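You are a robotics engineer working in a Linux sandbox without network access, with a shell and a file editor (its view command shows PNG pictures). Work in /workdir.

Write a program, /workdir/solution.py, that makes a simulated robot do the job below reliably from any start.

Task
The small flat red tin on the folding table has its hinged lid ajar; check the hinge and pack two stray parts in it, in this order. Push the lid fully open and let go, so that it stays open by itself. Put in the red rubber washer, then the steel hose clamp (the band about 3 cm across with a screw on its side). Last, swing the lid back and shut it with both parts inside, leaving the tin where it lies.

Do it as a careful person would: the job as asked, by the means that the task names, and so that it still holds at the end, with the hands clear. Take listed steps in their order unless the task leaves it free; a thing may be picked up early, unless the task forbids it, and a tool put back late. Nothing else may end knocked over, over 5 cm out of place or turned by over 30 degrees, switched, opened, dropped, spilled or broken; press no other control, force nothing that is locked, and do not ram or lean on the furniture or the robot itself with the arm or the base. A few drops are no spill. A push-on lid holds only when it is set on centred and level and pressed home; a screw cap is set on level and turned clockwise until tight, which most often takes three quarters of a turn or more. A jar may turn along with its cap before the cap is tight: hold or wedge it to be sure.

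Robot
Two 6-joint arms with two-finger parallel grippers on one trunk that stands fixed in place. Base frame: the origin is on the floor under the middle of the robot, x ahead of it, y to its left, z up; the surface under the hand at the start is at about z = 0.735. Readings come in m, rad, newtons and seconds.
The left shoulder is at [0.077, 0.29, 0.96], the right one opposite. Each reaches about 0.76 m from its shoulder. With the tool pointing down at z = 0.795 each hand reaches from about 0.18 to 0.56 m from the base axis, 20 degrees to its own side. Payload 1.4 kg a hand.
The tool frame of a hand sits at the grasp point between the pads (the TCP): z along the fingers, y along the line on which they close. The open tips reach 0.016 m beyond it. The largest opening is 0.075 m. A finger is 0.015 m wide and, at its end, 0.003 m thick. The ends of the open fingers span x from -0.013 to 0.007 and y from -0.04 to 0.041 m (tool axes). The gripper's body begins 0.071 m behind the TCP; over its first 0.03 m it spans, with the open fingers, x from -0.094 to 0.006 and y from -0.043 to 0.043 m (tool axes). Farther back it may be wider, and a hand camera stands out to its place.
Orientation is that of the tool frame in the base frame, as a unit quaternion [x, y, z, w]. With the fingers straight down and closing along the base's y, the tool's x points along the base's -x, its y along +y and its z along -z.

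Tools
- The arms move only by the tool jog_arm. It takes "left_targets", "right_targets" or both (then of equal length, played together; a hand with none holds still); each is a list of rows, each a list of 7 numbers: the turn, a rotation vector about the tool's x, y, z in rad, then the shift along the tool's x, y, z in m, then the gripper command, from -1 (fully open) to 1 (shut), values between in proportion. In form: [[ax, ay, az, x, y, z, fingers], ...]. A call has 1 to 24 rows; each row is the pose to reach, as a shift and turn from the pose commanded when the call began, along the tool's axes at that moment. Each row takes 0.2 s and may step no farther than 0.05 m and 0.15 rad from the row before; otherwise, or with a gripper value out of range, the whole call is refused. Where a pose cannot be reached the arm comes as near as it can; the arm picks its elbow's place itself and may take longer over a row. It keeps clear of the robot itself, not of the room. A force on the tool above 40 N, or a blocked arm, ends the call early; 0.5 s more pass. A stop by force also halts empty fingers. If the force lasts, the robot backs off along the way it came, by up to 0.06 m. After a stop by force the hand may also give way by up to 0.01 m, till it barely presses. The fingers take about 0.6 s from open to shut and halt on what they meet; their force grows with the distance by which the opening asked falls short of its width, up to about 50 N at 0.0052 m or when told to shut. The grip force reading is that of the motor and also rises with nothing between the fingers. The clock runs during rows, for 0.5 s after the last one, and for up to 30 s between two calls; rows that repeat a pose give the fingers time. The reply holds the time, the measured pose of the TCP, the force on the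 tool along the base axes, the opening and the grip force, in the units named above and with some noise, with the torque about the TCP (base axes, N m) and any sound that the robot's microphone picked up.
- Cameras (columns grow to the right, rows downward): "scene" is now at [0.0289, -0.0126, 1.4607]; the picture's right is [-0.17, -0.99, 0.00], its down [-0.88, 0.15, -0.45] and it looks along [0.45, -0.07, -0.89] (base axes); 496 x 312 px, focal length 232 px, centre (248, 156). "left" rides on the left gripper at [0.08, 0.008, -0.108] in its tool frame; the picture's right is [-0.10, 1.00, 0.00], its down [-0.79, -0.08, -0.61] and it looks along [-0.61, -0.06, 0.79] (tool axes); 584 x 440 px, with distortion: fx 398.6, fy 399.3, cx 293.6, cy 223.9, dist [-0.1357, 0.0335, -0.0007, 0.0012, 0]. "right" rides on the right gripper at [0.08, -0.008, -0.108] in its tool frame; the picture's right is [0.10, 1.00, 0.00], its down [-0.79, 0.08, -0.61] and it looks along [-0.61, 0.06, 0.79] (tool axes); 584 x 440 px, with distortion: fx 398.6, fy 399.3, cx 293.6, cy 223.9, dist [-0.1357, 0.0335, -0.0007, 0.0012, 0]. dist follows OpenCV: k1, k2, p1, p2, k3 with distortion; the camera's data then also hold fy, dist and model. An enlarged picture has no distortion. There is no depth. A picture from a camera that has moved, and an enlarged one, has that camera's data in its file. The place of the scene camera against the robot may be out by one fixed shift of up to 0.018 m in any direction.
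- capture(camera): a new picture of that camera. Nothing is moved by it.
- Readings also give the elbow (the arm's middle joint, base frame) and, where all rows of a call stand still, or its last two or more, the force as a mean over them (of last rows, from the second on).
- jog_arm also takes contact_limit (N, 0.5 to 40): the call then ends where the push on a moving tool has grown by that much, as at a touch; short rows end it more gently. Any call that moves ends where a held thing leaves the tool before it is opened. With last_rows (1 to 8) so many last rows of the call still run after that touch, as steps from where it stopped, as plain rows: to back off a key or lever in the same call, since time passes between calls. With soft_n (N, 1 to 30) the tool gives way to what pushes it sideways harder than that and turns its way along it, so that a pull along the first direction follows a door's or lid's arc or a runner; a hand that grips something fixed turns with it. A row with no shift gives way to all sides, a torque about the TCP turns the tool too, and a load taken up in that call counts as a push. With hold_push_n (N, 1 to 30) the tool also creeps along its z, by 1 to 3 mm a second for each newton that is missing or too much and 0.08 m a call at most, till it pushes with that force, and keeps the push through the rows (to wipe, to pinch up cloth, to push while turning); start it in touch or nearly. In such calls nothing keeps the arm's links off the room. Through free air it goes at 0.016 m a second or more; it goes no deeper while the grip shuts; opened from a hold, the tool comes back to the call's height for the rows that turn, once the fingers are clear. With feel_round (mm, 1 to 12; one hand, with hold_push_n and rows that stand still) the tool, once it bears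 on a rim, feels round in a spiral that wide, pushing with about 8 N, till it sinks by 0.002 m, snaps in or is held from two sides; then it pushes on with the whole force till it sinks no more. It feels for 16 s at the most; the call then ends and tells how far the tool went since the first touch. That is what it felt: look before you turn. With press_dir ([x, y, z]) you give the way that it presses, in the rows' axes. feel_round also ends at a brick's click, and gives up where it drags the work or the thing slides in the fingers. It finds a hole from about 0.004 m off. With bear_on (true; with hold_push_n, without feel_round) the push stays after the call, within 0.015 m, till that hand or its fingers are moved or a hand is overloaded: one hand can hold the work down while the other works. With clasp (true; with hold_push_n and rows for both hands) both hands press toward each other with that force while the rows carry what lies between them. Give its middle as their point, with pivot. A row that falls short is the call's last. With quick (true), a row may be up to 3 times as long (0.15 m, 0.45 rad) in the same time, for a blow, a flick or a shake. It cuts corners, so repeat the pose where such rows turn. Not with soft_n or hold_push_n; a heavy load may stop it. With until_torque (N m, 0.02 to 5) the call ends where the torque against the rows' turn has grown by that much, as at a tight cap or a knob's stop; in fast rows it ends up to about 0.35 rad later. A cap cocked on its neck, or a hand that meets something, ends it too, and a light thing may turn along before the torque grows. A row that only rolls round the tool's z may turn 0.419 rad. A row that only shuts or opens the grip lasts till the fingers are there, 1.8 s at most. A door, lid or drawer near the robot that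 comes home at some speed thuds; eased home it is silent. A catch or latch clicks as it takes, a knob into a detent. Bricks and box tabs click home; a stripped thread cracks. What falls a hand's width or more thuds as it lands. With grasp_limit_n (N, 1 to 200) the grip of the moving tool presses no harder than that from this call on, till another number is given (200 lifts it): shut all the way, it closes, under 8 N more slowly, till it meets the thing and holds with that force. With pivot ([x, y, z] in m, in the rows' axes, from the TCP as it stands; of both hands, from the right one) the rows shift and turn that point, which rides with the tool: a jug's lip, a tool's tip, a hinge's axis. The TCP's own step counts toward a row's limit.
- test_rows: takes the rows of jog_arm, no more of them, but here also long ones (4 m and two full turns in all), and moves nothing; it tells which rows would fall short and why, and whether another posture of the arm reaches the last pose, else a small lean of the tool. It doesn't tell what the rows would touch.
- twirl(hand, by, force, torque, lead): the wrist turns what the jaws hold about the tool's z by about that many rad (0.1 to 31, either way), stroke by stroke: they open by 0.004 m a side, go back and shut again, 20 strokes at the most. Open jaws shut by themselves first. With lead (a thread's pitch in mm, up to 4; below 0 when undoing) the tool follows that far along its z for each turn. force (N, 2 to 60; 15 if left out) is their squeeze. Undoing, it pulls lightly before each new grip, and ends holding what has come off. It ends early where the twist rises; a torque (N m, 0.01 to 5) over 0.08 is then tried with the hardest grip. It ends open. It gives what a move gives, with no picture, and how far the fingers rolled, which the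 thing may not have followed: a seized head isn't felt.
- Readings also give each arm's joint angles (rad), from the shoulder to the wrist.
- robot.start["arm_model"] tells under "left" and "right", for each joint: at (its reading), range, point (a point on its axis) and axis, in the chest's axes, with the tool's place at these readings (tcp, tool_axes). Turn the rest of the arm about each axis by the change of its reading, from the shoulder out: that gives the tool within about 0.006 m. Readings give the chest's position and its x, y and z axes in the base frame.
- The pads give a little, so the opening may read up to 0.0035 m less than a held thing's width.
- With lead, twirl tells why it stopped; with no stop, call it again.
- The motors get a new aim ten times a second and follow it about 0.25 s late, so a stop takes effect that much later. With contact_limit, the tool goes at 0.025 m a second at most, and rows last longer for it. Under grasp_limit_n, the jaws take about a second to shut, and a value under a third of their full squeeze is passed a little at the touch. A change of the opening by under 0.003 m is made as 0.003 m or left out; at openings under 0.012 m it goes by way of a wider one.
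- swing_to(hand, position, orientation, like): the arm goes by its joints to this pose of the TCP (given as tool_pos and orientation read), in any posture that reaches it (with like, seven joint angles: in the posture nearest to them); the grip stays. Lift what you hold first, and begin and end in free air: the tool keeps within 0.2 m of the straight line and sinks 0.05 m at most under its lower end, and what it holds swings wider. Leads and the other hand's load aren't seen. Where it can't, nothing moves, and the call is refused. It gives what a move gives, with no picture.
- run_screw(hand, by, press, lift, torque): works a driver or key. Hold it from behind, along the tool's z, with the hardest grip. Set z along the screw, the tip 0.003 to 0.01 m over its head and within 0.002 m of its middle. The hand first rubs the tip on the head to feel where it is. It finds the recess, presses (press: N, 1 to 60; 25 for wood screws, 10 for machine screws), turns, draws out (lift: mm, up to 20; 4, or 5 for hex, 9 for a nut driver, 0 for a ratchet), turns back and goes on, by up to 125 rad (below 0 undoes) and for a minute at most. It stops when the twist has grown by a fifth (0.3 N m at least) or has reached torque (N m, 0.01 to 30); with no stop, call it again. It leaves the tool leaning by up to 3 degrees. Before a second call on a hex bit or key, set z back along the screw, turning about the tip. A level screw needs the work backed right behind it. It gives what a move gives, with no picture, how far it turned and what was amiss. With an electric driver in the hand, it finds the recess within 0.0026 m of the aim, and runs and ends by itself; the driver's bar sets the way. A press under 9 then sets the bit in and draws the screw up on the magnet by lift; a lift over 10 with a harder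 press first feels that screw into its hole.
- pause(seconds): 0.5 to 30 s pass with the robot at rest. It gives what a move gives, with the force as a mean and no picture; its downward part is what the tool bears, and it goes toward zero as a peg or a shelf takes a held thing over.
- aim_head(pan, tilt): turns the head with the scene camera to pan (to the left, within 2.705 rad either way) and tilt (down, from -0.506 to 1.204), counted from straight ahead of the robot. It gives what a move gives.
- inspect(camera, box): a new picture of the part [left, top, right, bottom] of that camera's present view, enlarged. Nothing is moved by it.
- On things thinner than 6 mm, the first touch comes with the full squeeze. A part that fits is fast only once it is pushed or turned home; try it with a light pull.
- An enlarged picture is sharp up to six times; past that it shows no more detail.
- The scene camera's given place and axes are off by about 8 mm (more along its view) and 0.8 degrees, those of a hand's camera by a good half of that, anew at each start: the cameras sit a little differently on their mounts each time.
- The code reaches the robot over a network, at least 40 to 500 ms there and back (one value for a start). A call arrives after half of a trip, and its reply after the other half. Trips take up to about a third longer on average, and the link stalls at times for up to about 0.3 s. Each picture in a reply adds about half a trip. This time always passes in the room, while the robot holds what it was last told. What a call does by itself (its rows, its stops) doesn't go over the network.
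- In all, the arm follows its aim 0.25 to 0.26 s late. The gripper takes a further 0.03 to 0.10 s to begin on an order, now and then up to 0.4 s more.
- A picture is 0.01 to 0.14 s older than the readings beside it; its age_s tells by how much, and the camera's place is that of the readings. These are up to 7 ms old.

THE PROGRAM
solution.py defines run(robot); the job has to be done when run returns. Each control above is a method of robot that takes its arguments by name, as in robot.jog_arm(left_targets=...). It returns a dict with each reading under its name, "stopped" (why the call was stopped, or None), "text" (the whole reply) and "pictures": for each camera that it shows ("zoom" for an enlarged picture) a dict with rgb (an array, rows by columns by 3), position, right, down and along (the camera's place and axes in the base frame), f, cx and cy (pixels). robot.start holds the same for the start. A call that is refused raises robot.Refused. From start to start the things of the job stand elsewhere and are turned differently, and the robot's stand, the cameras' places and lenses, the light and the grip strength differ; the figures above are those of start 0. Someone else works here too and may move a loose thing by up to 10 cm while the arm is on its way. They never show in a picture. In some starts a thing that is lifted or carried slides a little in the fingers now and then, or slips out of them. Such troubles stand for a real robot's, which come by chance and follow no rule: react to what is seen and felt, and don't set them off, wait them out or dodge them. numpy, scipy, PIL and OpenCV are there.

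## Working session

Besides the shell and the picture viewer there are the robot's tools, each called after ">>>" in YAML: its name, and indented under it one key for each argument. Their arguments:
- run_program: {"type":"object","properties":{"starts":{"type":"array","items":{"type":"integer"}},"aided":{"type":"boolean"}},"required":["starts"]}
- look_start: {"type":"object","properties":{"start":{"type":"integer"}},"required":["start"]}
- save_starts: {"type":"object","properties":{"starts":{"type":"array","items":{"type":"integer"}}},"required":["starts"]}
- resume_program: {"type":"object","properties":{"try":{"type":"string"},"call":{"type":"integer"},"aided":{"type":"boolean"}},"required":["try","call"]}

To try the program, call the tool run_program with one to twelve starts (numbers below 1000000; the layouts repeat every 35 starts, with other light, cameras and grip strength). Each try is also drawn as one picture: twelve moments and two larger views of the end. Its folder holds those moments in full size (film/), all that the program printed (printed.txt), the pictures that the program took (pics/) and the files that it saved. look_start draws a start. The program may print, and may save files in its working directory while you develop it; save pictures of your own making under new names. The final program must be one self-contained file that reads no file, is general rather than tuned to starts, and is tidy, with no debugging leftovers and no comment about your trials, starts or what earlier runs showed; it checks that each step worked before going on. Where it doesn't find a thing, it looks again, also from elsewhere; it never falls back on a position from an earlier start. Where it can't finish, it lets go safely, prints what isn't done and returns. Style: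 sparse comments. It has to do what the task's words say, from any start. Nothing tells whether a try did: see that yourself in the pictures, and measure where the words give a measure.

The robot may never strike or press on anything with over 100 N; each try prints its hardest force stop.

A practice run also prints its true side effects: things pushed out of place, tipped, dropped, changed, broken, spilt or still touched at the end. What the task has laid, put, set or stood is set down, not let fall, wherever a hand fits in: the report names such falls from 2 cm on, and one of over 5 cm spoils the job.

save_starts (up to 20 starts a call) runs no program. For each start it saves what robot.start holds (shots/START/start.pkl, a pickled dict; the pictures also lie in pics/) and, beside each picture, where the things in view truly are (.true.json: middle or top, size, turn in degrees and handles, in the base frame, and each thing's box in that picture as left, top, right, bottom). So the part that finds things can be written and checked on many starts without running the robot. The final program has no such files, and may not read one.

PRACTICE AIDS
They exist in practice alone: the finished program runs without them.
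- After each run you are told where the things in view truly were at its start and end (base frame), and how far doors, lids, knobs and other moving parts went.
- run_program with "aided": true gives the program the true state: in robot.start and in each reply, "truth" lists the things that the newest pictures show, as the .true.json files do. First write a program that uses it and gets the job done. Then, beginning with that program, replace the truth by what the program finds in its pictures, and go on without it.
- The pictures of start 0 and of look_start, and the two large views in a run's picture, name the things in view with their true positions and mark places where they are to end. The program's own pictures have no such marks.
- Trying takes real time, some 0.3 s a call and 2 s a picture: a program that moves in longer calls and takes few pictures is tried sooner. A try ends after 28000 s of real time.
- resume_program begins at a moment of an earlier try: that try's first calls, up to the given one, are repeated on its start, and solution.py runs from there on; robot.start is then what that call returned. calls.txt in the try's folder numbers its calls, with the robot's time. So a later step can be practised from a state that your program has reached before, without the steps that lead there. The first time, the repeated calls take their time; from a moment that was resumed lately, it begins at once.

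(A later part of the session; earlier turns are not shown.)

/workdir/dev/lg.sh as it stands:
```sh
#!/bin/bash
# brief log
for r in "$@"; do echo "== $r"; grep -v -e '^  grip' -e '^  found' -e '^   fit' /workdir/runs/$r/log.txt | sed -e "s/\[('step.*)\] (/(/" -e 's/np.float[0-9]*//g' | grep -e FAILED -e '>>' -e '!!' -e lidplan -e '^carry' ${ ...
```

>>> run_program:
  starts: [140,150,148,152,153,154,155,156,157,158,159,160]
  aided: true

```text
start 140: the program ran to its end; ended at 371 s after 200 calls; force stops 0; side effects: none; picture: runs/032_start140/film.png
truly, at the start (base frame, m): red tin lid middle [0.51, -0.001, 0.781], turned to 44.7 degrees (shut 0.0, open 130.0); new washer middle [0.517, 0.119, 0.738], turned -90.0 degrees; hose clamp tin middle [0.509, -0.013, 0.744], turned -4.0 degrees; hose clamp middle [0.456, 0.061, 0.739], turned 143.0 degrees; rubber stopper middle [0.463, -0.149, 0.746], turned 0.0 degrees; rubber eraser block middle [0.465, -0.116, 0.747], turned -10.0 degrees; square key middle [0.486, -0.134, 0.742], turned -101.0 degrees; dark nut middle [0.498, -0.133, 0.741], turned 0.0 degrees; steel coupler middle [0.502, -0.152, 0.744], turned 0.0 degrees; left tool box latch middle [0.407, -0.435, 0.924], turned to 84.0 degrees (shut 0.0, open 100.0); brass slug middle [0.514, -0.135, 0.741], turned 0.0 degrees; green cap middle [0.474, -0.269, 0.744], turned 0.0 degrees; carpenter pencil middle [0.529, -0.125, 0.741], turned -18.0 degrees; rubber washer middle [0.53, -0.15, 0.74], turned 0.0 degrees; flux brush middle [0.527, -0.095, 0.741], turned 3.0 degrees; large socket middle [0.549, -0.151, 0.748], turned 0.0 degrees
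truly, at the end (base frame, m): red tin lid middle [0.509, -0.012, 0.755], turned to -0.0 degrees (shut 0.0, open 130.0); new washer middle [0.482, -0.01, 0.742], turned -101.0 degrees; hose clamp tin middle [0.509, -0.012, 0.744], turned -4.0 degrees; hose clamp middle [0.534, -0.021, 0.743], turned 109.0 degrees; left tool box latch middle [0.407, -0.435, 0.924], turned to 84.0 degrees (shut 0.0, open 100.0); parts dish middle [0.522, -0.415, 0.83], turned 1.0 degrees; bagged brass nuts middle [0.528, -0.472, 0.825], turned 1.0 degrees; green cap middle [0.474, -0.269, 0.744], turned 0.0 degrees; bagged slip washers middle [0.522, -0.531, 0.826], turned 6.0 degrees; pocket screwdriver middle [0.533, -0.257, 0.744], turned -4.0 degrees; fittings box middle [0.52, -0.5, 0.775], turned 0.0 degrees; rubber stopper middle [0.463, -0.149, 0.746], turned 0.0 degrees; steel spacer middle [0.547, -0.275, 0.741], turned 0.0 degrees; steel ferrule middle [0.545, -0.246, 0.742], turned 0.0 degrees; rivet sachet middle [0.637, -0.425, 0.845], turned -98.0 degrees; rubber eraser block middle [0.465, -0.116, 0.747], turned -10.0 degrees
truly, parts that move: red tin lid turns from 0 (shut) to 130 (open) degrees: 44.7 at the start, -0 to 130 on the way, -0 at the end; left tool box latch turns from 0 (shut) to 100 (open) degrees: 84 at the start, 84 to 84 on the way, 84 at the end; large roller wheel turns from 0 (shut) to 360 (open) degrees: 0.7 at the start, 0.7 to 0.7 on the way, 0.7 at the end; right tool box latch turns from 0 (shut) to 100 (open) degrees: 84 at the start, 84 to 84 on the way, 84 at the end
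Done: both parts are in the tin and its lid is shut.
t 371 cpu 67 calls 201

start 150: the program ran to its end; ended at 345 s after 176 calls; force stops 0; side effects: none; picture: runs/032_start150/film.png
truly, at the start (base frame, m): red tin lid middle [0.338, -0.044, 0.781], turned to 44.7 degrees (shut 0.0, open 130.0); new washer middle [0.295, 0.074, 0.738], turned -18.0 degrees; hose clamp tin middle [0.331, -0.035, 0.744], turned -142.0 degrees; hose clamp middle [0.368, 0.132, 0.739], turned -64.0 degrees; rubber eraser block middle [0.365, -0.166, 0.747], turned -10.0 degrees; rubber stopper middle [0.363, -0.199, 0.746], turned 0.0 degrees; square key middle [0.386, -0.184, 0.742], turned -101.0 degrees; dark nut middle [0.398, -0.183, 0.741], turned 0.0 degrees; steel coupler middle [0.402, -0.202, 0.744], turned 0.0 degrees; brass slug middle [0.414, -0.185, 0.741], turned 0.0 degrees; flux brush middle [0.427, -0.145, 0.741], turned 3.0 degrees; carpenter pencil middle [0.429, -0.175, 0.741], turned -18.0 degrees; rubber washer middle [0.43, -0.2, 0.74], turned 0.0 degrees; large socket middle [0.449, -0.201, 0.748], turned 0.0 degrees; flapper chain middle [0.465, 0.088, 0.738], turned -90.0 degrees; yellow pencil middle [0.512, -0.141, 0.744], turned -177.0 degrees
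truly, at the end (base frame, m): red tin lid middle [0.331, -0.035, 0.755], turned to -0.0 degrees (shut 0.0, open 130.0); new washer middle [0.35, -0.025, 0.742], turned -29.0 degrees; hose clamp tin middle [0.331, -0.035, 0.744], turned -142.0 degrees; hose clamp middle [0.317, -0.056, 0.743], turned -75.0 degrees; left tool box latch middle [0.307, -0.485, 0.924], turned to 84.0 degrees (shut 0.0, open 100.0); screw packet middle [0.419, -0.454, 0.825], turned 4.0 degrees; parts dish middle [0.422, -0.465, 0.83], turned 1.0 degrees; cotter pin middle [0.439, -0.48, 0.822], turned 13.0 degrees; bright nut middle [0.362, -0.339, 0.741], turned 0.0 degrees; green cap middle [0.374, -0.319, 0.744], turned 0.0 degrees; bagged brass nuts middle [0.428, -0.522, 0.825], turned 1.0 degrees; pocket screwdriver middle [0.433, -0.307, 0.744], turned -4.0 degrees; rubber stopper middle [0.363, -0.199, 0.746], turned 0.0 degrees; steel spacer middle [0.447, -0.325, 0.741], turned 0.0 degrees; steel ferrule middle [0.445, -0.296, 0.742], turned 0.0 degrees; rivet sachet middle [0.537, -0.475, 0.845], turned -98.0 degrees
truly, parts that move: red tin lid turns from 0 (shut) to 130 (open) degrees: 44.7 at the start, -0 to 130 on the way, -0 at the end; left tool box latch turns from 0 (shut) to 100 (open) degrees: 84 at the start, 84 to 84 on the way, 84 at the end; large roller wheel turns from 0 (shut) to 360 (open) degrees: 0.7 at the start, 0.7 to 0.7 on the way, 0.7 at the end
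Backing off: the hose clamp is not where it was
Done: both parts are in the tin and its lid is shut.
t 344 cpu 67 calls 177

start 148: the program ran to its end; ended at 402 s after 182 calls; force stops 0; side effects: none; picture: runs/032_start148/film.png
truly, at the start (base frame, m): red tin lid middle [0.446, -0.047, 0.781], turned to 44.7 degrees (shut 0.0, open 130.0); new washer middle [0.314, 0.222, 0.738], turned 16.0 degrees; hose clamp tin middle [0.447, -0.059, 0.744], turned 5.0 degrees; hose clamp middle [0.454, 0.121, 0.739], turned 66.0 degrees; rubber eraser block middle [0.415, -0.166, 0.747], turned -10.0 degrees; rubber stopper middle [0.413, -0.199, 0.746], turned 0.0 degrees; square key middle [0.436, -0.184, 0.742], turned -101.0 degrees; dark nut middle [0.448, -0.183, 0.741], turned 0.0 degrees; steel coupler middle [0.452, -0.202, 0.744], turned 0.0 degrees; brass slug middle [0.464, -0.185, 0.741], turned 0.0 degrees; flux brush middle [0.477, -0.145, 0.741], turned 3.0 degrees; carpenter pencil middle [0.479, -0.175, 0.741], turned -18.0 degrees; rubber washer middle [0.48, -0.2, 0.74], turned 0.0 degrees; flapper chain middle [0.515, 0.088, 0.738], turned -90.0 degrees; large socket middle [0.499, -0.201, 0.748], turned 0.0 degrees; green cap middle [0.424, -0.319, 0.744], turned 0.0 degrees
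truly, at the end (base frame, m): red tin lid middle [0.451, -0.059, 0.755], turned to -0.0 degrees (shut 0.0, open 130.0); new washer middle [0.424, -0.067, 0.742], turned -12.0 degrees; hose clamp tin middle [0.451, -0.059, 0.744], turned 6.0 degrees; hose clamp middle [0.473, -0.049, 0.743], turned 92.0 degrees; left tool box latch middle [0.357, -0.485, 0.924], turned to 84.0 degrees (shut 0.0, open 100.0); parts dish middle [0.472, -0.465, 0.83], turned 1.0 degrees; green cap middle [0.424, -0.319, 0.744], turned 0.0 degrees; cotter pin middle [0.489, -0.48, 0.822], turned 13.0 degrees; bagged brass nuts middle [0.478, -0.522, 0.825], turned 1.0 degrees; pocket screwdriver middle [0.483, -0.307, 0.744], turned -4.0 degrees; rubber stopper middle [0.413, -0.199, 0.746], turned 0.0 degrees; steel spacer middle [0.497, -0.325, 0.741], turned 0.0 degrees; steel ferrule middle [0.495, -0.296, 0.742], turned 0.0 degrees; steel coupler middle [0.452, -0.202, 0.744], turned 0.0 degrees; rubber eraser block middle [0.415, -0.166, 0.747], turned -10.0 degrees; square key middle [0.436, -0.184, 0.742], turned -101.0 degrees
truly, parts that move: red tin lid turns from 0 (shut) to 130 (open) degrees: 44.7 at the start, -0 to 130 on the way, -0 at the end; large roller wheel turns from 0 (shut) to 360 (open) degrees: 0.7 at the start, 0.7 to 0.7 on the way, 0.7 at the end; left tool box latch turns from 0 (shut) to 100 (open) degrees: 84 at the start, 84 to 84 on the way, 84 at the end
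Done: both parts are in the tin and its lid is shut.
t 400 cpu 62 calls 183

start 152: the program ran to its end; ended at 435 s after 215 calls; force stops 0; side effects: none; picture: runs/032_start152/film.png
truly, at the start (base frame, m): red tin lid middle [0.426, -0.123, 0.781], turned to 45.0 degrees (shut 0.0, open 130.0); new washer middle [0.435, -0.049, 0.738], turned -51.0 degrees; hose clamp tin middle [0.425, -0.134, 0.744], turned -5.0 degrees; hose clamp middle [0.355, 0.125, 0.739], turned 138.0 degrees; rubber stopper middle [0.413, -0.249, 0.746], turned 0.0 degrees; rubber eraser block middle [0.415, -0.216, 0.747], turned -10.0 degrees; square key middle [0.436, -0.234, 0.742], turned -101.0 degrees; steel coupler middle [0.452, -0.252, 0.744], turned 0.0 degrees; dark nut middle [0.448, -0.233, 0.741], turned 0.0 degrees; brass slug middle [0.464, -0.235, 0.741], turned 0.0 degrees; carpenter pencil middle [0.479, -0.225, 0.741], turned -18.0 degrees; rubber washer middle [0.48, -0.25, 0.74], turned 0.0 degrees; large socket middle [0.499, -0.251, 0.748], turned 0.0 degrees; flux brush middle [0.477, -0.195, 0.741], turned 3.0 degrees; green cap middle [0.424, -0.369, 0.744], turned 0.0 degrees; pocket screwdriver middle [0.483, -0.357, 0.744], turned -4.0 degrees
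truly, at the end (base frame, m): red tin lid middle [0.427, -0.133, 0.755], turned to -0.0 degrees (shut 0.0, open 130.0); hose clamp tin middle [0.427, -0.133, 0.744], turned -5.0 degrees; left tool box latch middle [0.357, -0.535, 0.924], turned to 84.0 degrees (shut 0.0, open 100.0); green cap middle [0.424, -0.369, 0.744], turned 0.0 degrees; bright nut middle [0.412, -0.389, 0.741], turned 0.0 degrees; rubber stopper middle [0.413, -0.249, 0.746], turned 0.0 degrees; parts dish middle [0.472, -0.515, 0.83], turned 1.0 degrees; rubber eraser block middle [0.415, -0.216, 0.747], turned -10.0 degrees; pocket screwdriver middle [0.483, -0.357, 0.744], turned -4.0 degrees; steel coupler middle [0.452, -0.252, 0.744], turned 0.0 degrees; square key middle [0.436, -0.234, 0.742], turned -101.0 degrees; dark nut middle [0.448, -0.233, 0.741], turned 0.0 degrees; brass slug middle [0.464, -0.235, 0.741], turned 0.0 degrees; rubber washer middle [0.48, -0.25, 0.74], turned 0.0 degrees; steel spacer middle [0.497, -0.375, 0.741], turned 0.0 degrees; large socket middle [0.499, -0.251, 0.748], turned 0.0 degrees
truly, parts that move: red tin lid turns from 0 (shut) to 130 (open) degrees: 45 at the start, -0 to 130 on the way, -0 at the end; left tool box latch turns from 0 (shut) to 100 (open) degrees: 84 at the start, 84 to 84 on the way, 84 at the end; large roller wheel turns from 0 (shut) to 360 (open) degrees: 0.7 at the start, 0.7 to 0.7 on the way, 0.7 at the end
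Backing off: the washer is not where it was
Backing off: the left arm did not get through (stopped in row 1 (left hand): the held thing left the tool; the commanded pose is now the measured one)
Done: both parts are in the tin and its lid is shut.
t 435 cpu 71 calls 216

start 153: the program ran to its end; ended at 339 s after 178 calls; force stops 0; side effects: none; picture: runs/032_start153/film.png
truly, at the start (base frame, m): red tin lid middle [0.366, -0.024, 0.781], turned to 44.7 degrees (shut 0.0, open 130.0); new washer middle [0.311, 0.155, 0.738], turned 109.0 degrees; hose clamp tin middle [0.369, -0.035, 0.744], turned 15.0 degrees; hose clamp middle [0.374, 0.194, 0.739], turned -71.0 degrees; rubber eraser block middle [0.365, -0.166, 0.747], turned -10.0 degrees; rubber stopper middle [0.363, -0.199, 0.746], turned 0.0 degrees; square key middle [0.386, -0.184, 0.742], turned -101.0 degrees; dark nut middle [0.398, -0.183, 0.741], turned 0.0 degrees; flux brush middle [0.427, -0.145, 0.741], turned 3.0 degrees; steel coupler middle [0.402, -0.202, 0.744], turned 0.0 degrees; brass slug middle [0.414, -0.185, 0.741], turned 0.0 degrees; carpenter pencil middle [0.429, -0.175, 0.741], turned -18.0 degrees; flapper chain middle [0.465, 0.088, 0.738], turned -90.0 degrees; bagged supply tube middle [0.545, 0.259, 0.745], turned -2.0 degrees; toilet flapper middle [0.538, 0.09, 0.754], turned -23.0 degrees; yellow pencil middle [0.512, -0.141, 0.744], turned -177.0 degrees
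truly, at the end (base frame, m): red tin lid middle [0.369, -0.034, 0.755], turned to -0.0 degrees (shut 0.0, open 130.0); new washer middle [0.347, -0.042, 0.742], turned 75.0 degrees; hose clamp tin middle [0.369, -0.034, 0.744], turned 14.0 degrees; hose clamp middle [0.391, -0.028, 0.743], turned -100.0 degrees; left tool box latch middle [0.307, -0.484, 0.924], turned to 84.0 degrees (shut 0.0, open 100.0); screw packet middle [0.419, -0.454, 0.825], turned 4.0 degrees; parts dish middle [0.422, -0.465, 0.83], turned 1.0 degrees; cotter pin middle [0.439, -0.48, 0.822], turned 13.0 degrees; green cap middle [0.374, -0.319, 0.744], turned 0.0 degrees; bright nut middle [0.362, -0.339, 0.741], turned 0.0 degrees; bagged brass nuts middle [0.428, -0.522, 0.825], turned 1.0 degrees; pocket screwdriver middle [0.433, -0.307, 0.744], turned -4.0 degrees; rubber stopper middle [0.363, -0.199, 0.746], turned 0.0 degrees; steel spacer middle [0.447, -0.325, 0.741], turned 0.0 degrees; steel ferrule middle [0.445, -0.296, 0.742], turned 0.0 degrees; steel coupler middle [0.402, -0.202, 0.744], turned 0.0 degrees
truly, parts that move: red tin lid turns from 0 (shut) to 130 (open) degrees: 44.7 at the start, -0 to 130 on the way, -0 at the end; left tool box latch turns from 0 (shut) to 100 (open) degrees: 84 at the start, 84 to 84 on the way, 84 at the end; large roller wheel turns from 0 (shut) to 360 (open) degrees: 0.7 at the start, 0.7 to 0.7 on the way, 0.7 at the end
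Done: both parts are in the tin and its lid is shut.
t 338 cpu 64 calls 179

start 154: the program ran to its end; ended at 347 s after 177 calls; force stops 0; side effects: none; picture: runs/032_start154/film.png
truly, at the start (base frame, m): red tin lid middle [0.405, -0.061, 0.781], turned to 44.7 degrees (shut 0.0, open 130.0); new washer middle [0.31, 0.055, 0.738], turned 172.0 degrees; hose clamp tin middle [0.401, -0.05, 0.744], turned -161.0 degrees; hose clamp middle [0.431, 0.043, 0.739], turned -54.0 degrees; rubber stopper middle [0.363, -0.199, 0.746], turned 0.0 degrees; steel coupler middle [0.402, -0.202, 0.744], turned 0.0 degrees; rubber eraser block middle [0.365, -0.166, 0.747], turned -10.0 degrees; square key middle [0.386, -0.184, 0.742], turned -101.0 degrees; large socket middle [0.449, -0.201, 0.748], turned 0.0 degrees; dark nut middle [0.398, -0.183, 0.741], turned 0.0 degrees; brass slug middle [0.414, -0.185, 0.741], turned 0.0 degrees; rubber washer middle [0.43, -0.2, 0.74], turned 0.0 degrees; pocket screwdriver middle [0.433, -0.307, 0.744], turned -4.0 degrees; carpenter pencil middle [0.429, -0.175, 0.741], turned -18.0 degrees; green cap middle [0.374, -0.319, 0.744], turned 0.0 degrees; steel ferrule middle [0.445, -0.296, 0.742], turned 0.0 degrees
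truly, at the end (base frame, m): red tin lid middle [0.401, -0.051, 0.755], turned to -0.0 degrees (shut 0.0, open 130.0); new washer middle [0.382, -0.056, 0.742], turned 169.0 degrees; hose clamp tin middle [0.401, -0.051, 0.744], turned -161.0 degrees; hose clamp middle [0.428, -0.054, 0.743], turned -78.0 degrees; left tool box latch middle [0.307, -0.485, 0.924], turned to 84.0 degrees (shut 0.0, open 100.0); screw packet middle [0.419, -0.454, 0.825], turned 4.0 degrees; parts dish middle [0.422, -0.465, 0.83], turned 1.0 degrees; cotter pin middle [0.439, -0.48, 0.822], turned 13.0 degrees; green cap middle [0.373, -0.319, 0.744], turned 0.0 degrees; bagged brass nuts middle [0.428, -0.522, 0.825], turned 1.0 degrees; pocket screwdriver middle [0.432, -0.307, 0.744], turned -4.0 degrees; rubber stopper middle [0.363, -0.198, 0.746], turned 0.0 degrees; steel spacer middle [0.447, -0.325, 0.741], turned 0.0 degrees; steel ferrule middle [0.445, -0.295, 0.742], turned 0.0 degrees; rivet sachet middle [0.537, -0.475, 0.845], turned -98.0 degrees; steel coupler middle [0.402, -0.202, 0.744], turned 0.0 degrees
truly, parts that move: red tin lid turns from 0 (shut) to 130 (open) degrees: 44.7 at the start, -0 to 130 on the way, -0 at the end; left tool box latch turns from 0 (shut) to 100 (open) degrees: 84 at the start, 84 to 84 on the way, 84 at the end; large roller wheel turns from 0 (shut) to 360 (open) degrees: 0.7 at the start, 0.7 to 0.7 on the way, 0.7 at the end
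Backing off: the washer is not where it was
Done: both parts are in the tin and its lid is shut.
t 346 cpu 68 calls 178

start 155: the program ran to its end; ended at 398 s after 198 calls; force stops 0; side effects: none; picture: runs/032_start155/film.png
truly, at the start (base frame, m): red tin lid middle [0.426, -0.073, 0.781], turned to 45.0 degrees (shut 0.0, open 130.0); new washer middle [0.406, 0.061, 0.738], turned -56.0 degrees; hose clamp tin middle [0.425, -0.084, 0.744], turned -5.0 degrees; hose clamp middle [0.355, 0.144, 0.739], turned -1.0 degrees; rubber eraser block middle [0.415, -0.166, 0.747], turned -10.0 degrees; rubber stopper middle [0.413, -0.199, 0.746], turned 0.0 degrees; square key middle [0.436, -0.184, 0.742], turned -101.0 degrees; dark nut middle [0.448, -0.183, 0.741], turned 0.0 degrees; steel coupler middle [0.452, -0.202, 0.744], turned 0.0 degrees; brass slug middle [0.464, -0.185, 0.741], turned 0.0 degrees; flux brush middle [0.477, -0.145, 0.741], turned 3.0 degrees; carpenter pencil middle [0.479, -0.175, 0.741], turned -18.0 degrees; rubber washer middle [0.48, -0.2, 0.74], turned 0.0 degrees; large socket middle [0.499, -0.201, 0.748], turned 0.0 degrees; green cap middle [0.424, -0.319, 0.744], turned 0.0 degrees; pocket screwdriver middle [0.483, -0.307, 0.744], turned -4.0 degrees
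truly, at the end (base frame, m): red tin lid middle [0.426, -0.083, 0.755], turned to -0.0 degrees (shut 0.0, open 130.0); hose clamp tin middle [0.426, -0.083, 0.744], turned -6.0 degrees; left tool box latch middle [0.357, -0.485, 0.924], turned to 84.0 degrees (shut 0.0, open 100.0); parts dish middle [0.472, -0.465, 0.83], turned 1.0 degrees; green cap middle [0.424, -0.319, 0.744], turned 0.0 degrees; bagged brass nuts middle [0.478, -0.522, 0.825], turned 1.0 degrees; pocket screwdriver middle [0.483, -0.307, 0.744], turned -4.0 degrees; rubber stopper middle [0.413, -0.199, 0.746], turned 0.0 degrees; steel spacer middle [0.497, -0.325, 0.741], turned 0.0 degrees; steel ferrule middle [0.495, -0.296, 0.742], turned 0.0 degrees; steel coupler middle [0.452, -0.202, 0.744], turned 0.0 degrees; rubber eraser block middle [0.415, -0.166, 0.747], turned -10.0 degrees; square key middle [0.436, -0.184, 0.742], turned -101.0 degrees; dark nut middle [0.448, -0.183, 0.741], turned 0.0 degrees; brass slug middle [0.464, -0.185, 0.741], turned 0.0 degrees; bagged slip washers middle [0.472, -0.581, 0.826], turned 6.0 degrees
truly, parts that move: red tin lid turns from 0 (shut) to 130 (open) degrees: 45 at the start, -0 to 130 on the way, -0 at the end; left tool box latch turns from 0 (shut) to 100 (open) degrees: 84 at the start, 84 to 84 on the way, 84 at the end; large roller wheel turns from 0 (shut) to 360 (open) degrees: 0.7 at the start, 0.7 to 0.7 on the way, 0.7 at the end
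Backing off: the washer is not where it was
Done: both parts are in the tin and its lid is shut.
t 397 cpu 106 calls 199

start 156: the program ran to its end; ended at 339 s after 172 calls; force stops 0; side effects: none; picture: runs/032_start156/film.png
truly, at the start (base frame, m): red tin lid middle [0.46, -0.028, 0.781], turned to 44.7 degrees (shut 0.0, open 130.0); new washer middle [0.44, 0.107, 0.738], turned -73.0 degrees; hose clamp tin middle [0.457, -0.039, 0.744], turned -16.0 degrees; hose clamp middle [0.391, 0.107, 0.739], turned 61.0 degrees; rubber eraser block middle [0.465, -0.166, 0.747], turned -10.0 degrees; rubber stopper middle [0.463, -0.199, 0.746], turned 0.0 degrees; square key middle [0.486, -0.184, 0.742], turned -101.0 degrees; dark nut middle [0.498, -0.183, 0.741], turned 0.0 degrees; steel coupler middle [0.502, -0.202, 0.744], turned 0.0 degrees; brass slug middle [0.514, -0.185, 0.741], turned 0.0 degrees; carpenter pencil middle [0.529, -0.175, 0.741], turned -18.0 degrees; flux brush middle [0.527, -0.145, 0.741], turned 3.0 degrees; rubber washer middle [0.53, -0.2, 0.74], turned 0.0 degrees; green cap middle [0.474, -0.319, 0.744], turned 0.0 degrees; large socket middle [0.549, -0.201, 0.748], turned 0.0 degrees; pocket screwdriver middle [0.533, -0.307, 0.744], turned -4.0 degrees
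truly, at the end (base frame, m): red tin lid middle [0.457, -0.038, 0.755], turned to -0.0 degrees (shut 0.0, open 130.0); new washer middle [0.431, -0.045, 0.742], turned -96.0 degrees; hose clamp tin middle [0.457, -0.038, 0.744], turned -16.0 degrees; hose clamp middle [0.482, -0.039, 0.743], turned 45.0 degrees; left tool box latch middle [0.407, -0.485, 0.924], turned to 84.0 degrees (shut 0.0, open 100.0); parts dish middle [0.522, -0.465, 0.83], turned 1.0 degrees; green cap middle [0.474, -0.319, 0.744], turned 0.0 degrees; rubber stopper middle [0.463, -0.199, 0.746], turned 0.0 degrees; pocket screwdriver middle [0.533, -0.307, 0.744], turned -4.0 degrees; rubber eraser block middle [0.465, -0.166, 0.747], turned -10.0 degrees; steel coupler middle [0.502, -0.202, 0.744], turned 0.0 degrees; square key middle [0.486, -0.184, 0.742], turned -101.0 degrees; steel ferrule middle [0.545, -0.296, 0.742], turned 0.0 degrees; steel spacer middle [0.547, -0.325, 0.741], turned 0.0 degrees; dark nut middle [0.498, -0.183, 0.741], turned 0.0 degrees; brass slug middle [0.514, -0.185, 0.741], turned 0.0 degrees
truly, parts that move: red tin lid turns from 0 (shut) to 130 (open) degrees: 44.7 at the start, -0 to 130 on the way, -0 at the end; left tool box latch turns from 0 (shut) to 100 (open) degrees: 84 at the start, 84 to 84 on the way, 84 at the end; large roller wheel turns from 0 (shut) to 360 (open) degrees: 0.7 at the start, 0.7 to 0.7 on the way, 0.7 at the end
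Done: both parts are in the tin and its lid is shut.
t 339 cpu 64 calls 173

start 157: the program ran to its end; ended at 363 s after 175 calls; force stops 0; side effects: none; picture: runs/032_start157/film.png
truly, at the start (base frame, m): red tin lid middle [0.462, -0.031, 0.781], turned to 44.7 degrees (shut 0.0, open 130.0); new washer middle [0.521, 0.185, 0.738], turned -32.0 degrees; hose clamp tin middle [0.464, -0.042, 0.744], turned 10.0 degrees; hose clamp middle [0.452, 0.067, 0.739], turned -104.0 degrees; rubber eraser block middle [0.465, -0.166, 0.747], turned -10.0 degrees; rubber stopper middle [0.463, -0.199, 0.746], turned 0.0 degrees; square key middle [0.486, -0.184, 0.742], turned -101.0 degrees; dark nut middle [0.498, -0.183, 0.741], turned 0.0 degrees; steel coupler middle [0.502, -0.202, 0.744], turned 0.0 degrees; brass slug middle [0.514, -0.185, 0.741], turned 0.0 degrees; flux brush middle [0.527, -0.145, 0.741], turned 3.0 degrees; carpenter pencil middle [0.529, -0.175, 0.741], turned -18.0 degrees; rubber washer middle [0.53, -0.2, 0.74], turned 0.0 degrees; large socket middle [0.549, -0.201, 0.748], turned 0.0 degrees; green cap middle [0.474, -0.319, 0.744], turned 0.0 degrees; pocket screwdriver middle [0.533, -0.307, 0.744], turned -4.0 degrees
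truly, at the end (base frame, m): red tin lid middle [0.464, -0.041, 0.755], turned to -0.0 degrees (shut 0.0, open 130.0); new washer middle [0.441, -0.043, 0.742], turned -64.0 degrees; hose clamp tin middle [0.464, -0.041, 0.744], turned 10.0 degrees; left tool box latch middle [0.407, -0.485, 0.924], turned to 84.0 degrees (shut 0.0, open 100.0); parts dish middle [0.522, -0.465, 0.83], turned 1.0 degrees; green cap middle [0.474, -0.319, 0.744], turned 0.0 degrees; rubber stopper middle [0.463, -0.199, 0.746], turned 0.0 degrees; pocket screwdriver middle [0.533, -0.307, 0.744], turned -4.0 degrees; rubber eraser block middle [0.465, -0.166, 0.747], turned -10.0 degrees; steel coupler middle [0.502, -0.202, 0.744], turned 0.0 degrees; square key middle [0.486, -0.184, 0.742], turned -101.0 degrees; steel ferrule middle [0.545, -0.296, 0.742], turned 0.0 degrees; dark nut middle [0.498, -0.183, 0.741], turned 0.0 degrees; brass slug middle [0.514, -0.185, 0.741], turned 0.0 degrees; rubber washer middle [0.53, -0.2, 0.74], turned 0.0 degrees; large socket middle [0.549, -0.201, 0.748], turned 0.0 degrees
truly, parts that move: red tin lid turns from 0 (shut) to 130 (open) degrees: 44.7 at the start, -0 to 130 on the way, -0 at the end; large roller wheel turns from 0 (shut) to 360 (open) degrees: 0.7 at the start, 0.7 to 0.7 on the way, 0.7 at the end; left tool box latch turns from 0 (shut) to 100 (open) degrees: 84 at the start, 84 to 84 on the way, 84 at the end
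Done: both parts are in the tin and its lid is shut.
t 362 cpu 63 calls 176

start 158: the program ran to its end; ended at 334 s after 169 calls; force stops 0; side effects: none; picture: runs/032_start158/film.png
truly, at the start (base frame, m): red tin lid middle [0.493, -0.02, 0.781], turned to 44.7 degrees (shut 0.0, open 130.0); new washer middle [0.476, 0.174, 0.738], turned -112.0 degrees; hose clamp tin middle [0.482, -0.024, 0.744], turned -69.0 degrees; hose clamp middle [0.501, 0.112, 0.739], turned 96.0 degrees; rubber eraser block middle [0.465, -0.166, 0.747], turned -10.0 degrees; rubber stopper middle [0.463, -0.199, 0.746], turned 0.0 degrees; square key middle [0.486, -0.184, 0.742], turned -101.0 degrees; dark nut middle [0.498, -0.183, 0.741], turned 0.0 degrees; steel coupler middle [0.502, -0.202, 0.744], turned 0.0 degrees; brass slug middle [0.514, -0.185, 0.741], turned 0.0 degrees; carpenter pencil middle [0.529, -0.175, 0.741], turned -18.0 degrees; flux brush middle [0.527, -0.145, 0.741], turned 3.0 degrees; rubber washer middle [0.53, -0.2, 0.74], turned 0.0 degrees; large socket middle [0.549, -0.201, 0.748], turned 0.0 degrees; green cap middle [0.474, -0.319, 0.744], turned 0.0 degrees; pocket screwdriver middle [0.533, -0.307, 0.744], turned -4.0 degrees
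truly, at the end (base frame, m): red tin lid middle [0.484, -0.024, 0.755], turned to -0.0 degrees (shut 0.0, open 130.0); hose clamp tin middle [0.484, -0.024, 0.744], turned -68.0 degrees; left tool box latch middle [0.407, -0.485, 0.924], turned to 84.0 degrees (shut 0.0, open 100.0); parts dish middle [0.522, -0.465, 0.83], turned 1.0 degrees; green cap middle [0.474, -0.319, 0.744], turned 0.0 degrees; rubber stopper middle [0.463, -0.199, 0.746], turned 0.0 degrees; pocket screwdriver middle [0.533, -0.307, 0.744], turned -4.0 degrees; bagged brass nuts middle [0.528, -0.522, 0.825], turned 1.0 degrees; rubber eraser block middle [0.465, -0.166, 0.747], turned -10.0 degrees; steel coupler middle [0.502, -0.202, 0.744], turned 0.0 degrees; square key middle [0.486, -0.184, 0.742], turned -101.0 degrees; steel ferrule middle [0.545, -0.296, 0.742], turned 0.0 degrees; dark nut middle [0.498, -0.183, 0.741], turned 0.0 degrees; brass slug middle [0.514, -0.185, 0.741], turned 0.0 degrees; rubber washer middle [0.53, -0.2, 0.74], turned 0.0 degrees; large socket middle [0.549, -0.201, 0.748], turned 0.0 degrees
truly, parts that move: red tin lid turns from 0 (shut) to 130 (open) degrees: 44.7 at the start, -0 to 130 on the way, -0 at the end; left tool box latch turns from 0 (shut) to 100 (open) degrees: 84 at the start, 84 to 84 on the way, 84 at the end; large roller wheel turns from 0 (shut) to 360 (open) degrees: 0.7 at the start, 0.7 to 0.7 on the way, 0.7 at the end
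Done: both parts are in the tin and its lid is shut.
t 333 cpu 63 calls 170

start 159: the program ran to its end; ended at 337 s after 159 calls; force stops 0; side effects: none; picture: runs/032_start159/film.png
truly, at the start (base frame, m): red tin lid middle [0.383, -0.028, 0.781], turned to 44.7 degrees (shut 0.0, open 130.0); new washer middle [0.459, 0.124, 0.738], turned -10.0 degrees; hose clamp tin middle [0.384, -0.016, 0.744], turned 173.0 degrees; hose clamp middle [0.51, -0.016, 0.739], turned 26.0 degrees; flapper chain middle [0.515, 0.088, 0.738], turned -90.0 degrees; toilet flapper middle [0.588, 0.09, 0.754], turned -23.0 degrees; rubber eraser block middle [0.415, -0.166, 0.747], turned -10.0 degrees; rubber stopper middle [0.413, -0.199, 0.746], turned 0.0 degrees; bagged supply tube middle [0.596, 0.259, 0.745], turned -2.0 degrees; large roller wheel middle [0.603, 0.044, 0.747], turned to 0.7 degrees (shut 0.0, open 360.0); square key middle [0.436, -0.184, 0.742], turned -101.0 degrees; dark nut middle [0.448, -0.183, 0.741], turned 0.0 degrees; steel coupler middle [0.452, -0.202, 0.744], turned 0.0 degrees; brass slug middle [0.464, -0.185, 0.741], turned 0.0 degrees; flux brush middle [0.477, -0.145, 0.741], turned 3.0 degrees; carpenter pencil middle [0.479, -0.175, 0.741], turned -18.0 degrees
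truly, at the end (base frame, m): red tin lid middle [0.384, -0.017, 0.755], turned to -0.0 degrees (shut 0.0, open 130.0); new washer middle [0.409, -0.013, 0.742], turned -30.0 degrees; hose clamp tin middle [0.384, -0.017, 0.744], turned 174.0 degrees; hose clamp middle [0.366, -0.009, 0.743], turned 69.0 degrees; left tool box latch middle [0.357, -0.485, 0.924], turned to 84.0 degrees (shut 0.0, open 100.0); parts dish middle [0.472, -0.465, 0.83], turned 1.0 degrees; green cap middle [0.424, -0.319, 0.744], turned 0.0 degrees; cotter pin middle [0.489, -0.48, 0.822], turned 13.0 degrees; pocket screwdriver middle [0.483, -0.307, 0.744], turned -4.0 degrees; bagged brass nuts middle [0.478, -0.522, 0.825], turned 1.0 degrees; rubber stopper middle [0.413, -0.199, 0.746], turned 0.0 degrees; steel ferrule middle [0.495, -0.296, 0.742], turned 0.0 degrees; steel spacer middle [0.497, -0.325, 0.741], turned 0.0 degrees; rubber eraser block middle [0.415, -0.166, 0.747], turned -10.0 degrees; steel coupler middle [0.452, -0.202, 0.744], turned 0.0 degrees; square key middle [0.436, -0.184, 0.742], turned -101.0 degrees
truly, parts that move: red tin lid turns from 0 (shut) to 130 (open) degrees: 44.7 at the start, -0 to 130 on the way, -0 at the end; large roller wheel turns from 0 (shut) to 360 (open) degrees: 0.7 at the start, 0.7 to 0.7 on the way, 0.7 at the end; left tool box latch turns from 0 (shut) to 100 (open) degrees: 84 at the start, 84 to 84 on the way, 84 at the end
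Done: both parts are in the tin and its lid is shut.
t 337 cpu 65 calls 160

start 160: the program ran to its end; ended at 333 s after 162 calls; force stops 0; side effects: none; picture: runs/032_start160/film.png
truly, at the start (base frame, m): red tin lid middle [0.375, -0.05, 0.781], turned to 44.7 degrees (shut 0.0, open 130.0); new washer middle [0.378, 0.034, 0.738], turned 119.0 degrees; hose clamp tin middle [0.376, -0.038, 0.744], turned 177.0 degrees; hose clamp middle [0.271, 0.017, 0.739], turned -120.0 degrees; flapper chain middle [0.465, 0.088, 0.738], turned -90.0 degrees; rubber eraser block middle [0.365, -0.166, 0.747], turned -10.0 degrees; rubber stopper middle [0.363, -0.199, 0.746], turned 0.0 degrees; square key middle [0.386, -0.184, 0.742], turned -101.0 degrees; toilet flapper middle [0.538, 0.09, 0.754], turned -23.0 degrees; dark nut middle [0.398, -0.183, 0.741], turned 0.0 degrees; steel coupler middle [0.402, -0.202, 0.744], turned 0.0 degrees; brass slug middle [0.414, -0.185, 0.741], turned 0.0 degrees; flux brush middle [0.427, -0.145, 0.741], turned 3.0 degrees; carpenter pencil middle [0.429, -0.175, 0.741], turned -18.0 degrees; rubber washer middle [0.43, -0.2, 0.74], turned 0.0 degrees; large roller wheel middle [0.553, 0.044, 0.747], turned to 0.7 degrees (shut 0.0, open 360.0)
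truly, at the end (base frame, m): red tin lid middle [0.377, -0.039, 0.755], turned to -0.0 degrees (shut 0.0, open 130.0); new washer middle [0.399, -0.036, 0.742], turned 111.0 degrees; hose clamp tin middle [0.377, -0.039, 0.744], turned 176.0 degrees; hose clamp middle [0.351, -0.042, 0.743], turned -120.0 degrees; left tool box latch middle [0.307, -0.485, 0.924], turned to 84.0 degrees (shut 0.0, open 100.0); screw packet middle [0.419, -0.454, 0.825], turned 4.0 degrees; parts dish middle [0.422, -0.465, 0.83], turned 1.0 degrees; cotter pin middle [0.439, -0.48, 0.822], turned 13.0 degrees; green cap middle [0.374, -0.319, 0.744], turned 0.0 degrees; bagged brass nuts middle [0.428, -0.522, 0.825], turned 1.0 degrees; pocket screwdriver middle [0.433, -0.307, 0.744], turned -4.0 degrees; rubber stopper middle [0.363, -0.199, 0.746], turned 0.0 degrees; steel spacer middle [0.447, -0.325, 0.741], turned 0.0 degrees; steel ferrule middle [0.445, -0.296, 0.742], turned 0.0 degrees; rivet sachet middle [0.537, -0.475, 0.845], turned -98.0 degrees; putty tub lid middle [0.538, -0.471, 0.841], turned 0.0 degrees
truly, parts that move: red tin lid turns from 0 (shut) to 130 (open) degrees: 44.7 at the start, -0 to 130 on the way, -0 at the end; large roller wheel turns from 0 (shut) to 360 (open) degrees: 0.7 at the start, 0.7 to 0.7 on the way, 0.7 at the end; left tool box latch turns from 0 (shut) to 100 (open) degrees: 84 at the start, 84 to 84 on the way, 84 at the end
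Done: both parts are in the tin and its lid is shut.
t 333 cpu 65 calls 163
```

```bash
cd /workdir/dev; ./lg.sh $(cd ../runs; ls -d 032_*) | grep -v -e lidplan -e '^carry' | cut -c1-170; for r in ../runs/032_*; do echo -n "$(basename $r) "; grep '^check' $r/log.txt | tail -1 | sed 's/.*TRUE//'; done
```

```text
== 032_start140
  !! call 195 heard: thud
== 032_start148
  >> tin moved [ 4.  -1.   0.6] call 94 ['pack', 'carry', 'g', 'set_opening', 'jog']
  !! call 167 heard: thud
== 032_start150
FAILED 103 Failed('the hose clamp is not where it was') (0.3310 -0.0360 yaw -141.9 lid 130.0) n [-22   3   7] t0 h [-100  -32    4] t0
  !! call 170 heard: thud
== 032_start152
FAILED 104 Failed('the washer is not where it was') (0.4260 -0.1330 yaw -4.6 lid 130.0) n [ 21 206   3] t0 h [-91 252   4] t0
  !! stopped 127 stopped in row 1 (left hand): the held thing left the tool; the commanded pose is now the measured one
FAILED 127 Failed('the left arm did not get through (stopped in row 1 (left hand): the held thing left the tool; the commanded pose is now the measured one)') (0.4260 -0.
== 032_start153
== 032_start154
FAILED 76 Failed('the washer is not where it was') (0.4000 -0.0510 yaw -160.7 lid 130.0) n [ 89 -82   3] t0 h [-60 -78   4] t0
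  !! call 170 heard: thud
== 032_start155
FAILED 78 Failed('the washer is not where it was') (0.4250 -0.0840 yaw -5.1 lid 130.0) n [-72 183   3] t0 h [-90 221   4] t0
  !! call 192 heard: thud
== 032_start156
  !! call 166 heard: thud
== 032_start157
  !! call 161 heard: thud
== 032_start158
  !! call 162 heard: thud
== 032_start159
  !! call 153 heard: thud
== 032_start160
  !! call 156 heard: thud
032_start140  (0.5090 -0.0120 yaw -4.6 lid -0.0) n [-27   0   7] t0 h [26 -7  8] t0
032_start148  (0.4510 -0.0590 yaw 5.7 lid -0.0) n [-28  -5   7] t0 h [23  8  8] t0
032_start150  (0.3310 -0.0350 yaw -141.9 lid -0.0) n [-21   4   7] t0 h [24  8  8] t0
032_start152  (0.4270 -0.1330 yaw -4.6 lid -0.0) n [-25  -7   7] t0 h [23  6  8] t0
032_start153  (0.3690 -0.0340 yaw 14.5 lid -0.0) n [-23  -2   7] t0 h [23  0  8] t0
032_start154  (0.4010 -0.0510 yaw -160.8 lid -0.0) n [20 -2  7] t0 h [-25  12   8] t0
032_start155  (0.4260 -0.0830 yaw -5.7 lid -0.0) n [-20  -5   7] t0 h [24  4  8] t0
032_start156  (0.4570 -0.0380 yaw -16.3 lid -0.0) n [-23 -14   7] t0 h [24  6  8] t0
032_start157  (0.4640 -0.0410 yaw 9.7 lid -0.0) n [-23   2   7] t0 h [26 -4  8] t0
032_start158  (0.4840 -0.0240 yaw -67.8 lid -0.0) n [-23  -7   7] t0 h [24 -1  8] t0
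032_start159  (0.3840 -0.0170 yaw 173.7 lid -0.0) n [-24  -7   7] t0 h [19 -6  8] t0
032_start160  (0.3770 -0.0390 yaw 176.6 lid -0.0) n [-22  -4   7] t0 h [26  5  8] t0
```

```bash
cd /workdir/dev; grep -v -e '^   fit' ../runs/032_start152/log.txt | sed -e 's/np.float[0-9]*//g' | cut -c1-200 | sed -n 3,70p
```

```text
check t=67 call 31 (0.4243 -0.1424 yaw -5.7 lid 44.9) TRUE (0.4250 -0.1340 yaw -5.1 lid 45.0) n [ 2 86  3] t0 h [-93 252   4] t0
  found washer  [(0.76, 0.89, (3, 86))] rival [(0.15, 0.28, (128, 48)), (0.14, 0.27, (129, 48))]
  found hose clamp  [(0.7, 0.7, (-91, 249))] rival [(0.51, 0.51, (-1, 86)), (0.47, 0.47, (72, 180))]
carry washer c1.2 right z [ 0.  0. -1.] y [-0.87 -0.5   0.  ] [-0.77 -0.64  0.  ] to [ -0. 150.   0.]
  grip right (0.039,) 0.0388 0.0
  close look washer [((0.88), [0.5, 0.5])]
  press right 1.6 [0.4 0.  1. ] (0.4250 -0.1340 yaw -5.1 lid 45.0) n [ 2 86  3] t0 h [-93 252   4] t0
  grip right (0,) 0.0185 14.8
  grip right (0.0305,) 0.0304 0.1
check t=111 call 60 (0.4244 -0.1422 yaw -5.7 lid 44.9) TRUE (0.4250 -0.1340 yaw -5.1 lid 45.0) n [ -1 147   3] t0 h [-93 252   4] t0
  found washer  [(0.89, 0.9, (-1, 147))] rival [(0.07, 0.28, (94, -22)), (0.06, 0.27, (129, 48))]
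  found hose clamp  [(0.82, 0.7, (-92, 249))] rival [(0.48, 0.51, (-5, 147)), (0.47, 0.5, (-5, 147))]
lidplan 45->130 c3.5 P r [8 0] lean30@ -58 x@-178 H l [-58 -29] lean43@ 146 x@  56
  grip left (0,) 0.0 38.5
  settle left 70 [[-1.0, 3.4, -2.2], [-0.8, -2.2, 0.3], [0.8, 1.0, -1.3], [-0.6, 0.4, -0.3]]
  press left 4.5 [-1.3  1.6 -2. ] (0.4250 -0.1340 yaw -5.1 lid 44.9) n [ -1 147   3] t0 h [-93 252   4] t0
  grip right (0,) 0.0 42.0
check t=196 call 92 (0.4216 -0.1406 yaw -5.1 lid 130.0) TRUE (0.4260 -0.1330 yaw -4.6 lid 130.0) n [ -1 146   3] t0 h [-91 252   4] t0
check t=196 call 93 (0.4209 -0.1402 yaw -5.1 lid 130.0) TRUE (0.4260 -0.1330 yaw -4.6 lid 130.0) n [ -1 146   3] t0 h [-91 252   4] t0
  found washer  [(0.86, 0.87, (2, 146))] rival [(0.16, 0.29, (98, 73)), (0.15, 0.28, (99, 73))]
  found hose clamp  [(0.78, 0.66, (-87, 248))] rival [(0.54, 0.57, (-2, 147)), (0.54, 0.57, (-3, 147))]
carry washer c1.1 right z [-0.09  0.15 -0.98] y [-0.87 -0.5   0.  ] [-1.  0.  0.] to [-24.  -8.   4.]
  grip right (0.039,) 0.0388 0.0
  close look washer []
FAILED 104 Failed('the washer is not where it was') [('step', 1406), ('pack', 1362), ('carry', 1330), ('look_closely', 1253)] (0.4260 -0.1330 yaw -4.6 lid 130.0) n [ 21 206   3] t0 h [-91 252   4] t0
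check t=221 call 107 (0.4209 -0.1400 yaw -5.1 lid 130.0) TRUE (0.4260 -0.1330 yaw -4.6 lid 130.0) n [ 29 228   3] t0 h [-91 252   4] t0
  found washer  [(0.74, 0.87, (30, 227))] rival [(0.15, 0.29, (98, 73)), (0.14, 0.27, (98, 73))]
  found hose clamp  [(0.78, 0.66, (-87, 249))] rival [(0.51, 0.51, (26, 227)), (0.36, 0.44, (75, 177))]
carry washer c1.8 left z [ 0.38 -0.32 -0.87] y [0.64 0.77 0.  ] [ 1. -0.  0.] to [-24.   2.   4.]
  grip left (0.039,) 0.0388 0.0
  close look washer [((0.9), [-4.0, 3.5])]
  press left 1.6 [-1.1  0.3 -1. ] (0.4260 -0.1330 yaw -4.6 lid 130.0) n [ 29 228   3] t0 h [-91 252   4] t0
  grip left (0,) 0.0182 16.1
  !! stopped 127 stopped in row 1 (left hand): the held thing left the tool; the commanded pose is now the measured one
FAILED 127 Failed('the left arm did not get through (stopped in row 1 (left hand): the held thing left the tool; the commanded pose is now the measured one)') [('step', 1406), ('pack', 1362), ('carry'
check t=266 call 132 (0.4221 -0.1404 yaw -5.0 lid 130.0) TRUE (0.4260 -0.1330 yaw -4.6 lid 130.0) n [-25  -7   7] t0 h [-91 252   4] t0
  found washer packed [(0.6, 0.81, (-21, -8))] rival [(0.11, 0.32, (60, -29)), (0.1, 0.31, (56, -29))]
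  found hose clamp  [(0.79, 0.67, (-89, 249))] rival [(0.46, 0.54, (-25, -6)), (0.45, 0.53, (-25, -6))]
carry hose clamp c1.5 right z [-0.17  0.3  -0.94] y [-0.87 -0.5   0.  ] [-0.98  0.17  0.  ] to [24.  2.  4.]
  grip right (0.047,) 0.0469 0.0
  close look hose clamp [((0.74), [-1.5, 5.5]), ((0.71), [-1.5, 6.0])]
  press right 1.6 [0.4 0.  3.2] (0.4260 -0.1330 yaw -4.6 lid 130.0) n [-25  -7   7] t0 h [-91 252   4] t0
  settle right 150 [[0.6, 3.7, 3.3], [-0.6, -0.6, -2.9], [-0.6, -1.3, -1.4], [-0.6, 1.7, 2.3], [0.8, 0.5, -2.6]]
  press right 1.6 [-1.9 -1.6  0.2] (0.4260 -0.1330 yaw -4.6 lid 130.0) n [-25  -7   7] t0 h [-91 252   4] t0
  grip right (0,) 0.0227 15.8
  settle right 161 [[-3.0, 0.2, -0.5], [-0.9, -1.0, -1.2], [1.0, 1.6, 0.6], [-0.1, -0.3, -0.9]]
  grip right (0.0347,) 0.035 0.0
check t=323 call 170 (0.4213 -0.1398 yaw -5.0 lid 130.0) TRUE (0.4260 -0.1330 yaw -4.6 lid 130.0) n [-25  -7   7] t0 h [23  5  8] t0
  found washer packed [(0.81, 0.82, (-21, -8))] rival [(0.49, 0.62, (29, 1)), (0.48, 0.61, (29, 0))]
  found hose clamp packed [(0.97, 0.85, (27, 1))] rival [(0.54, 0.54, (-24, -7)), (0.53, 0.53, (-24, -7))]
lidplan 130->55 c1.6 P l [-31  10] lean42@  84 x@ 178 H r [-60 -20] lean29@-130 x@ -40
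  grip right (0,) 0.0007 0.0
  press right 4.5 [-1.4 -0.1 -1. ] (0.4260 -0.1330 yaw -4.6 lid 130.0) n [-25  -7   7] t0 h [23  6  9] t0
  grip left (0,) 0.0 42.2
check t=398 call 198 (0.4228 -0.1392 yaw -5.0 lid 55.5) TRUE (0.4270 -0.1330 yaw -4.6 lid 55.8) n [-25  -6   7] t0 h [23  6  8] t0
check t=398 call 199 (0.4238 -0.1390 yaw -4.9 lid 55.4) TRUE (0.4270 -0.1330 yaw -4.6 lid 55.8) n [-25  -6   7] t0 h [23  6  8] t0
lidplan 55->0 c0.0 P l [0 0] lean23@ 125 x@  55 H -
  grip left (0,) 0.0 42.4
  press left 4.0 [-0.6 -1.3 -0.6] (0.4270 -0.1330 yaw -4.6 lid -0.0) n [-25  -7   7] t0 h [23  6  8] t0
check t=435 call 214 (0.4242 -0.1399 yaw -4.7 lid 0.4) TRUE (0.4270 -0.1330 yaw -4.6 lid -0.0) n [-25  -7   7] t0 h [23  6  8] t0
check t=435 call 215 (0.4240 -0.1403 yaw -4.7 lid 0.4) TRUE (0.4270 -0.1330 yaw -4.6 lid -0.0) n [-25  -7   7] t0 h [23  6  8] t0
```

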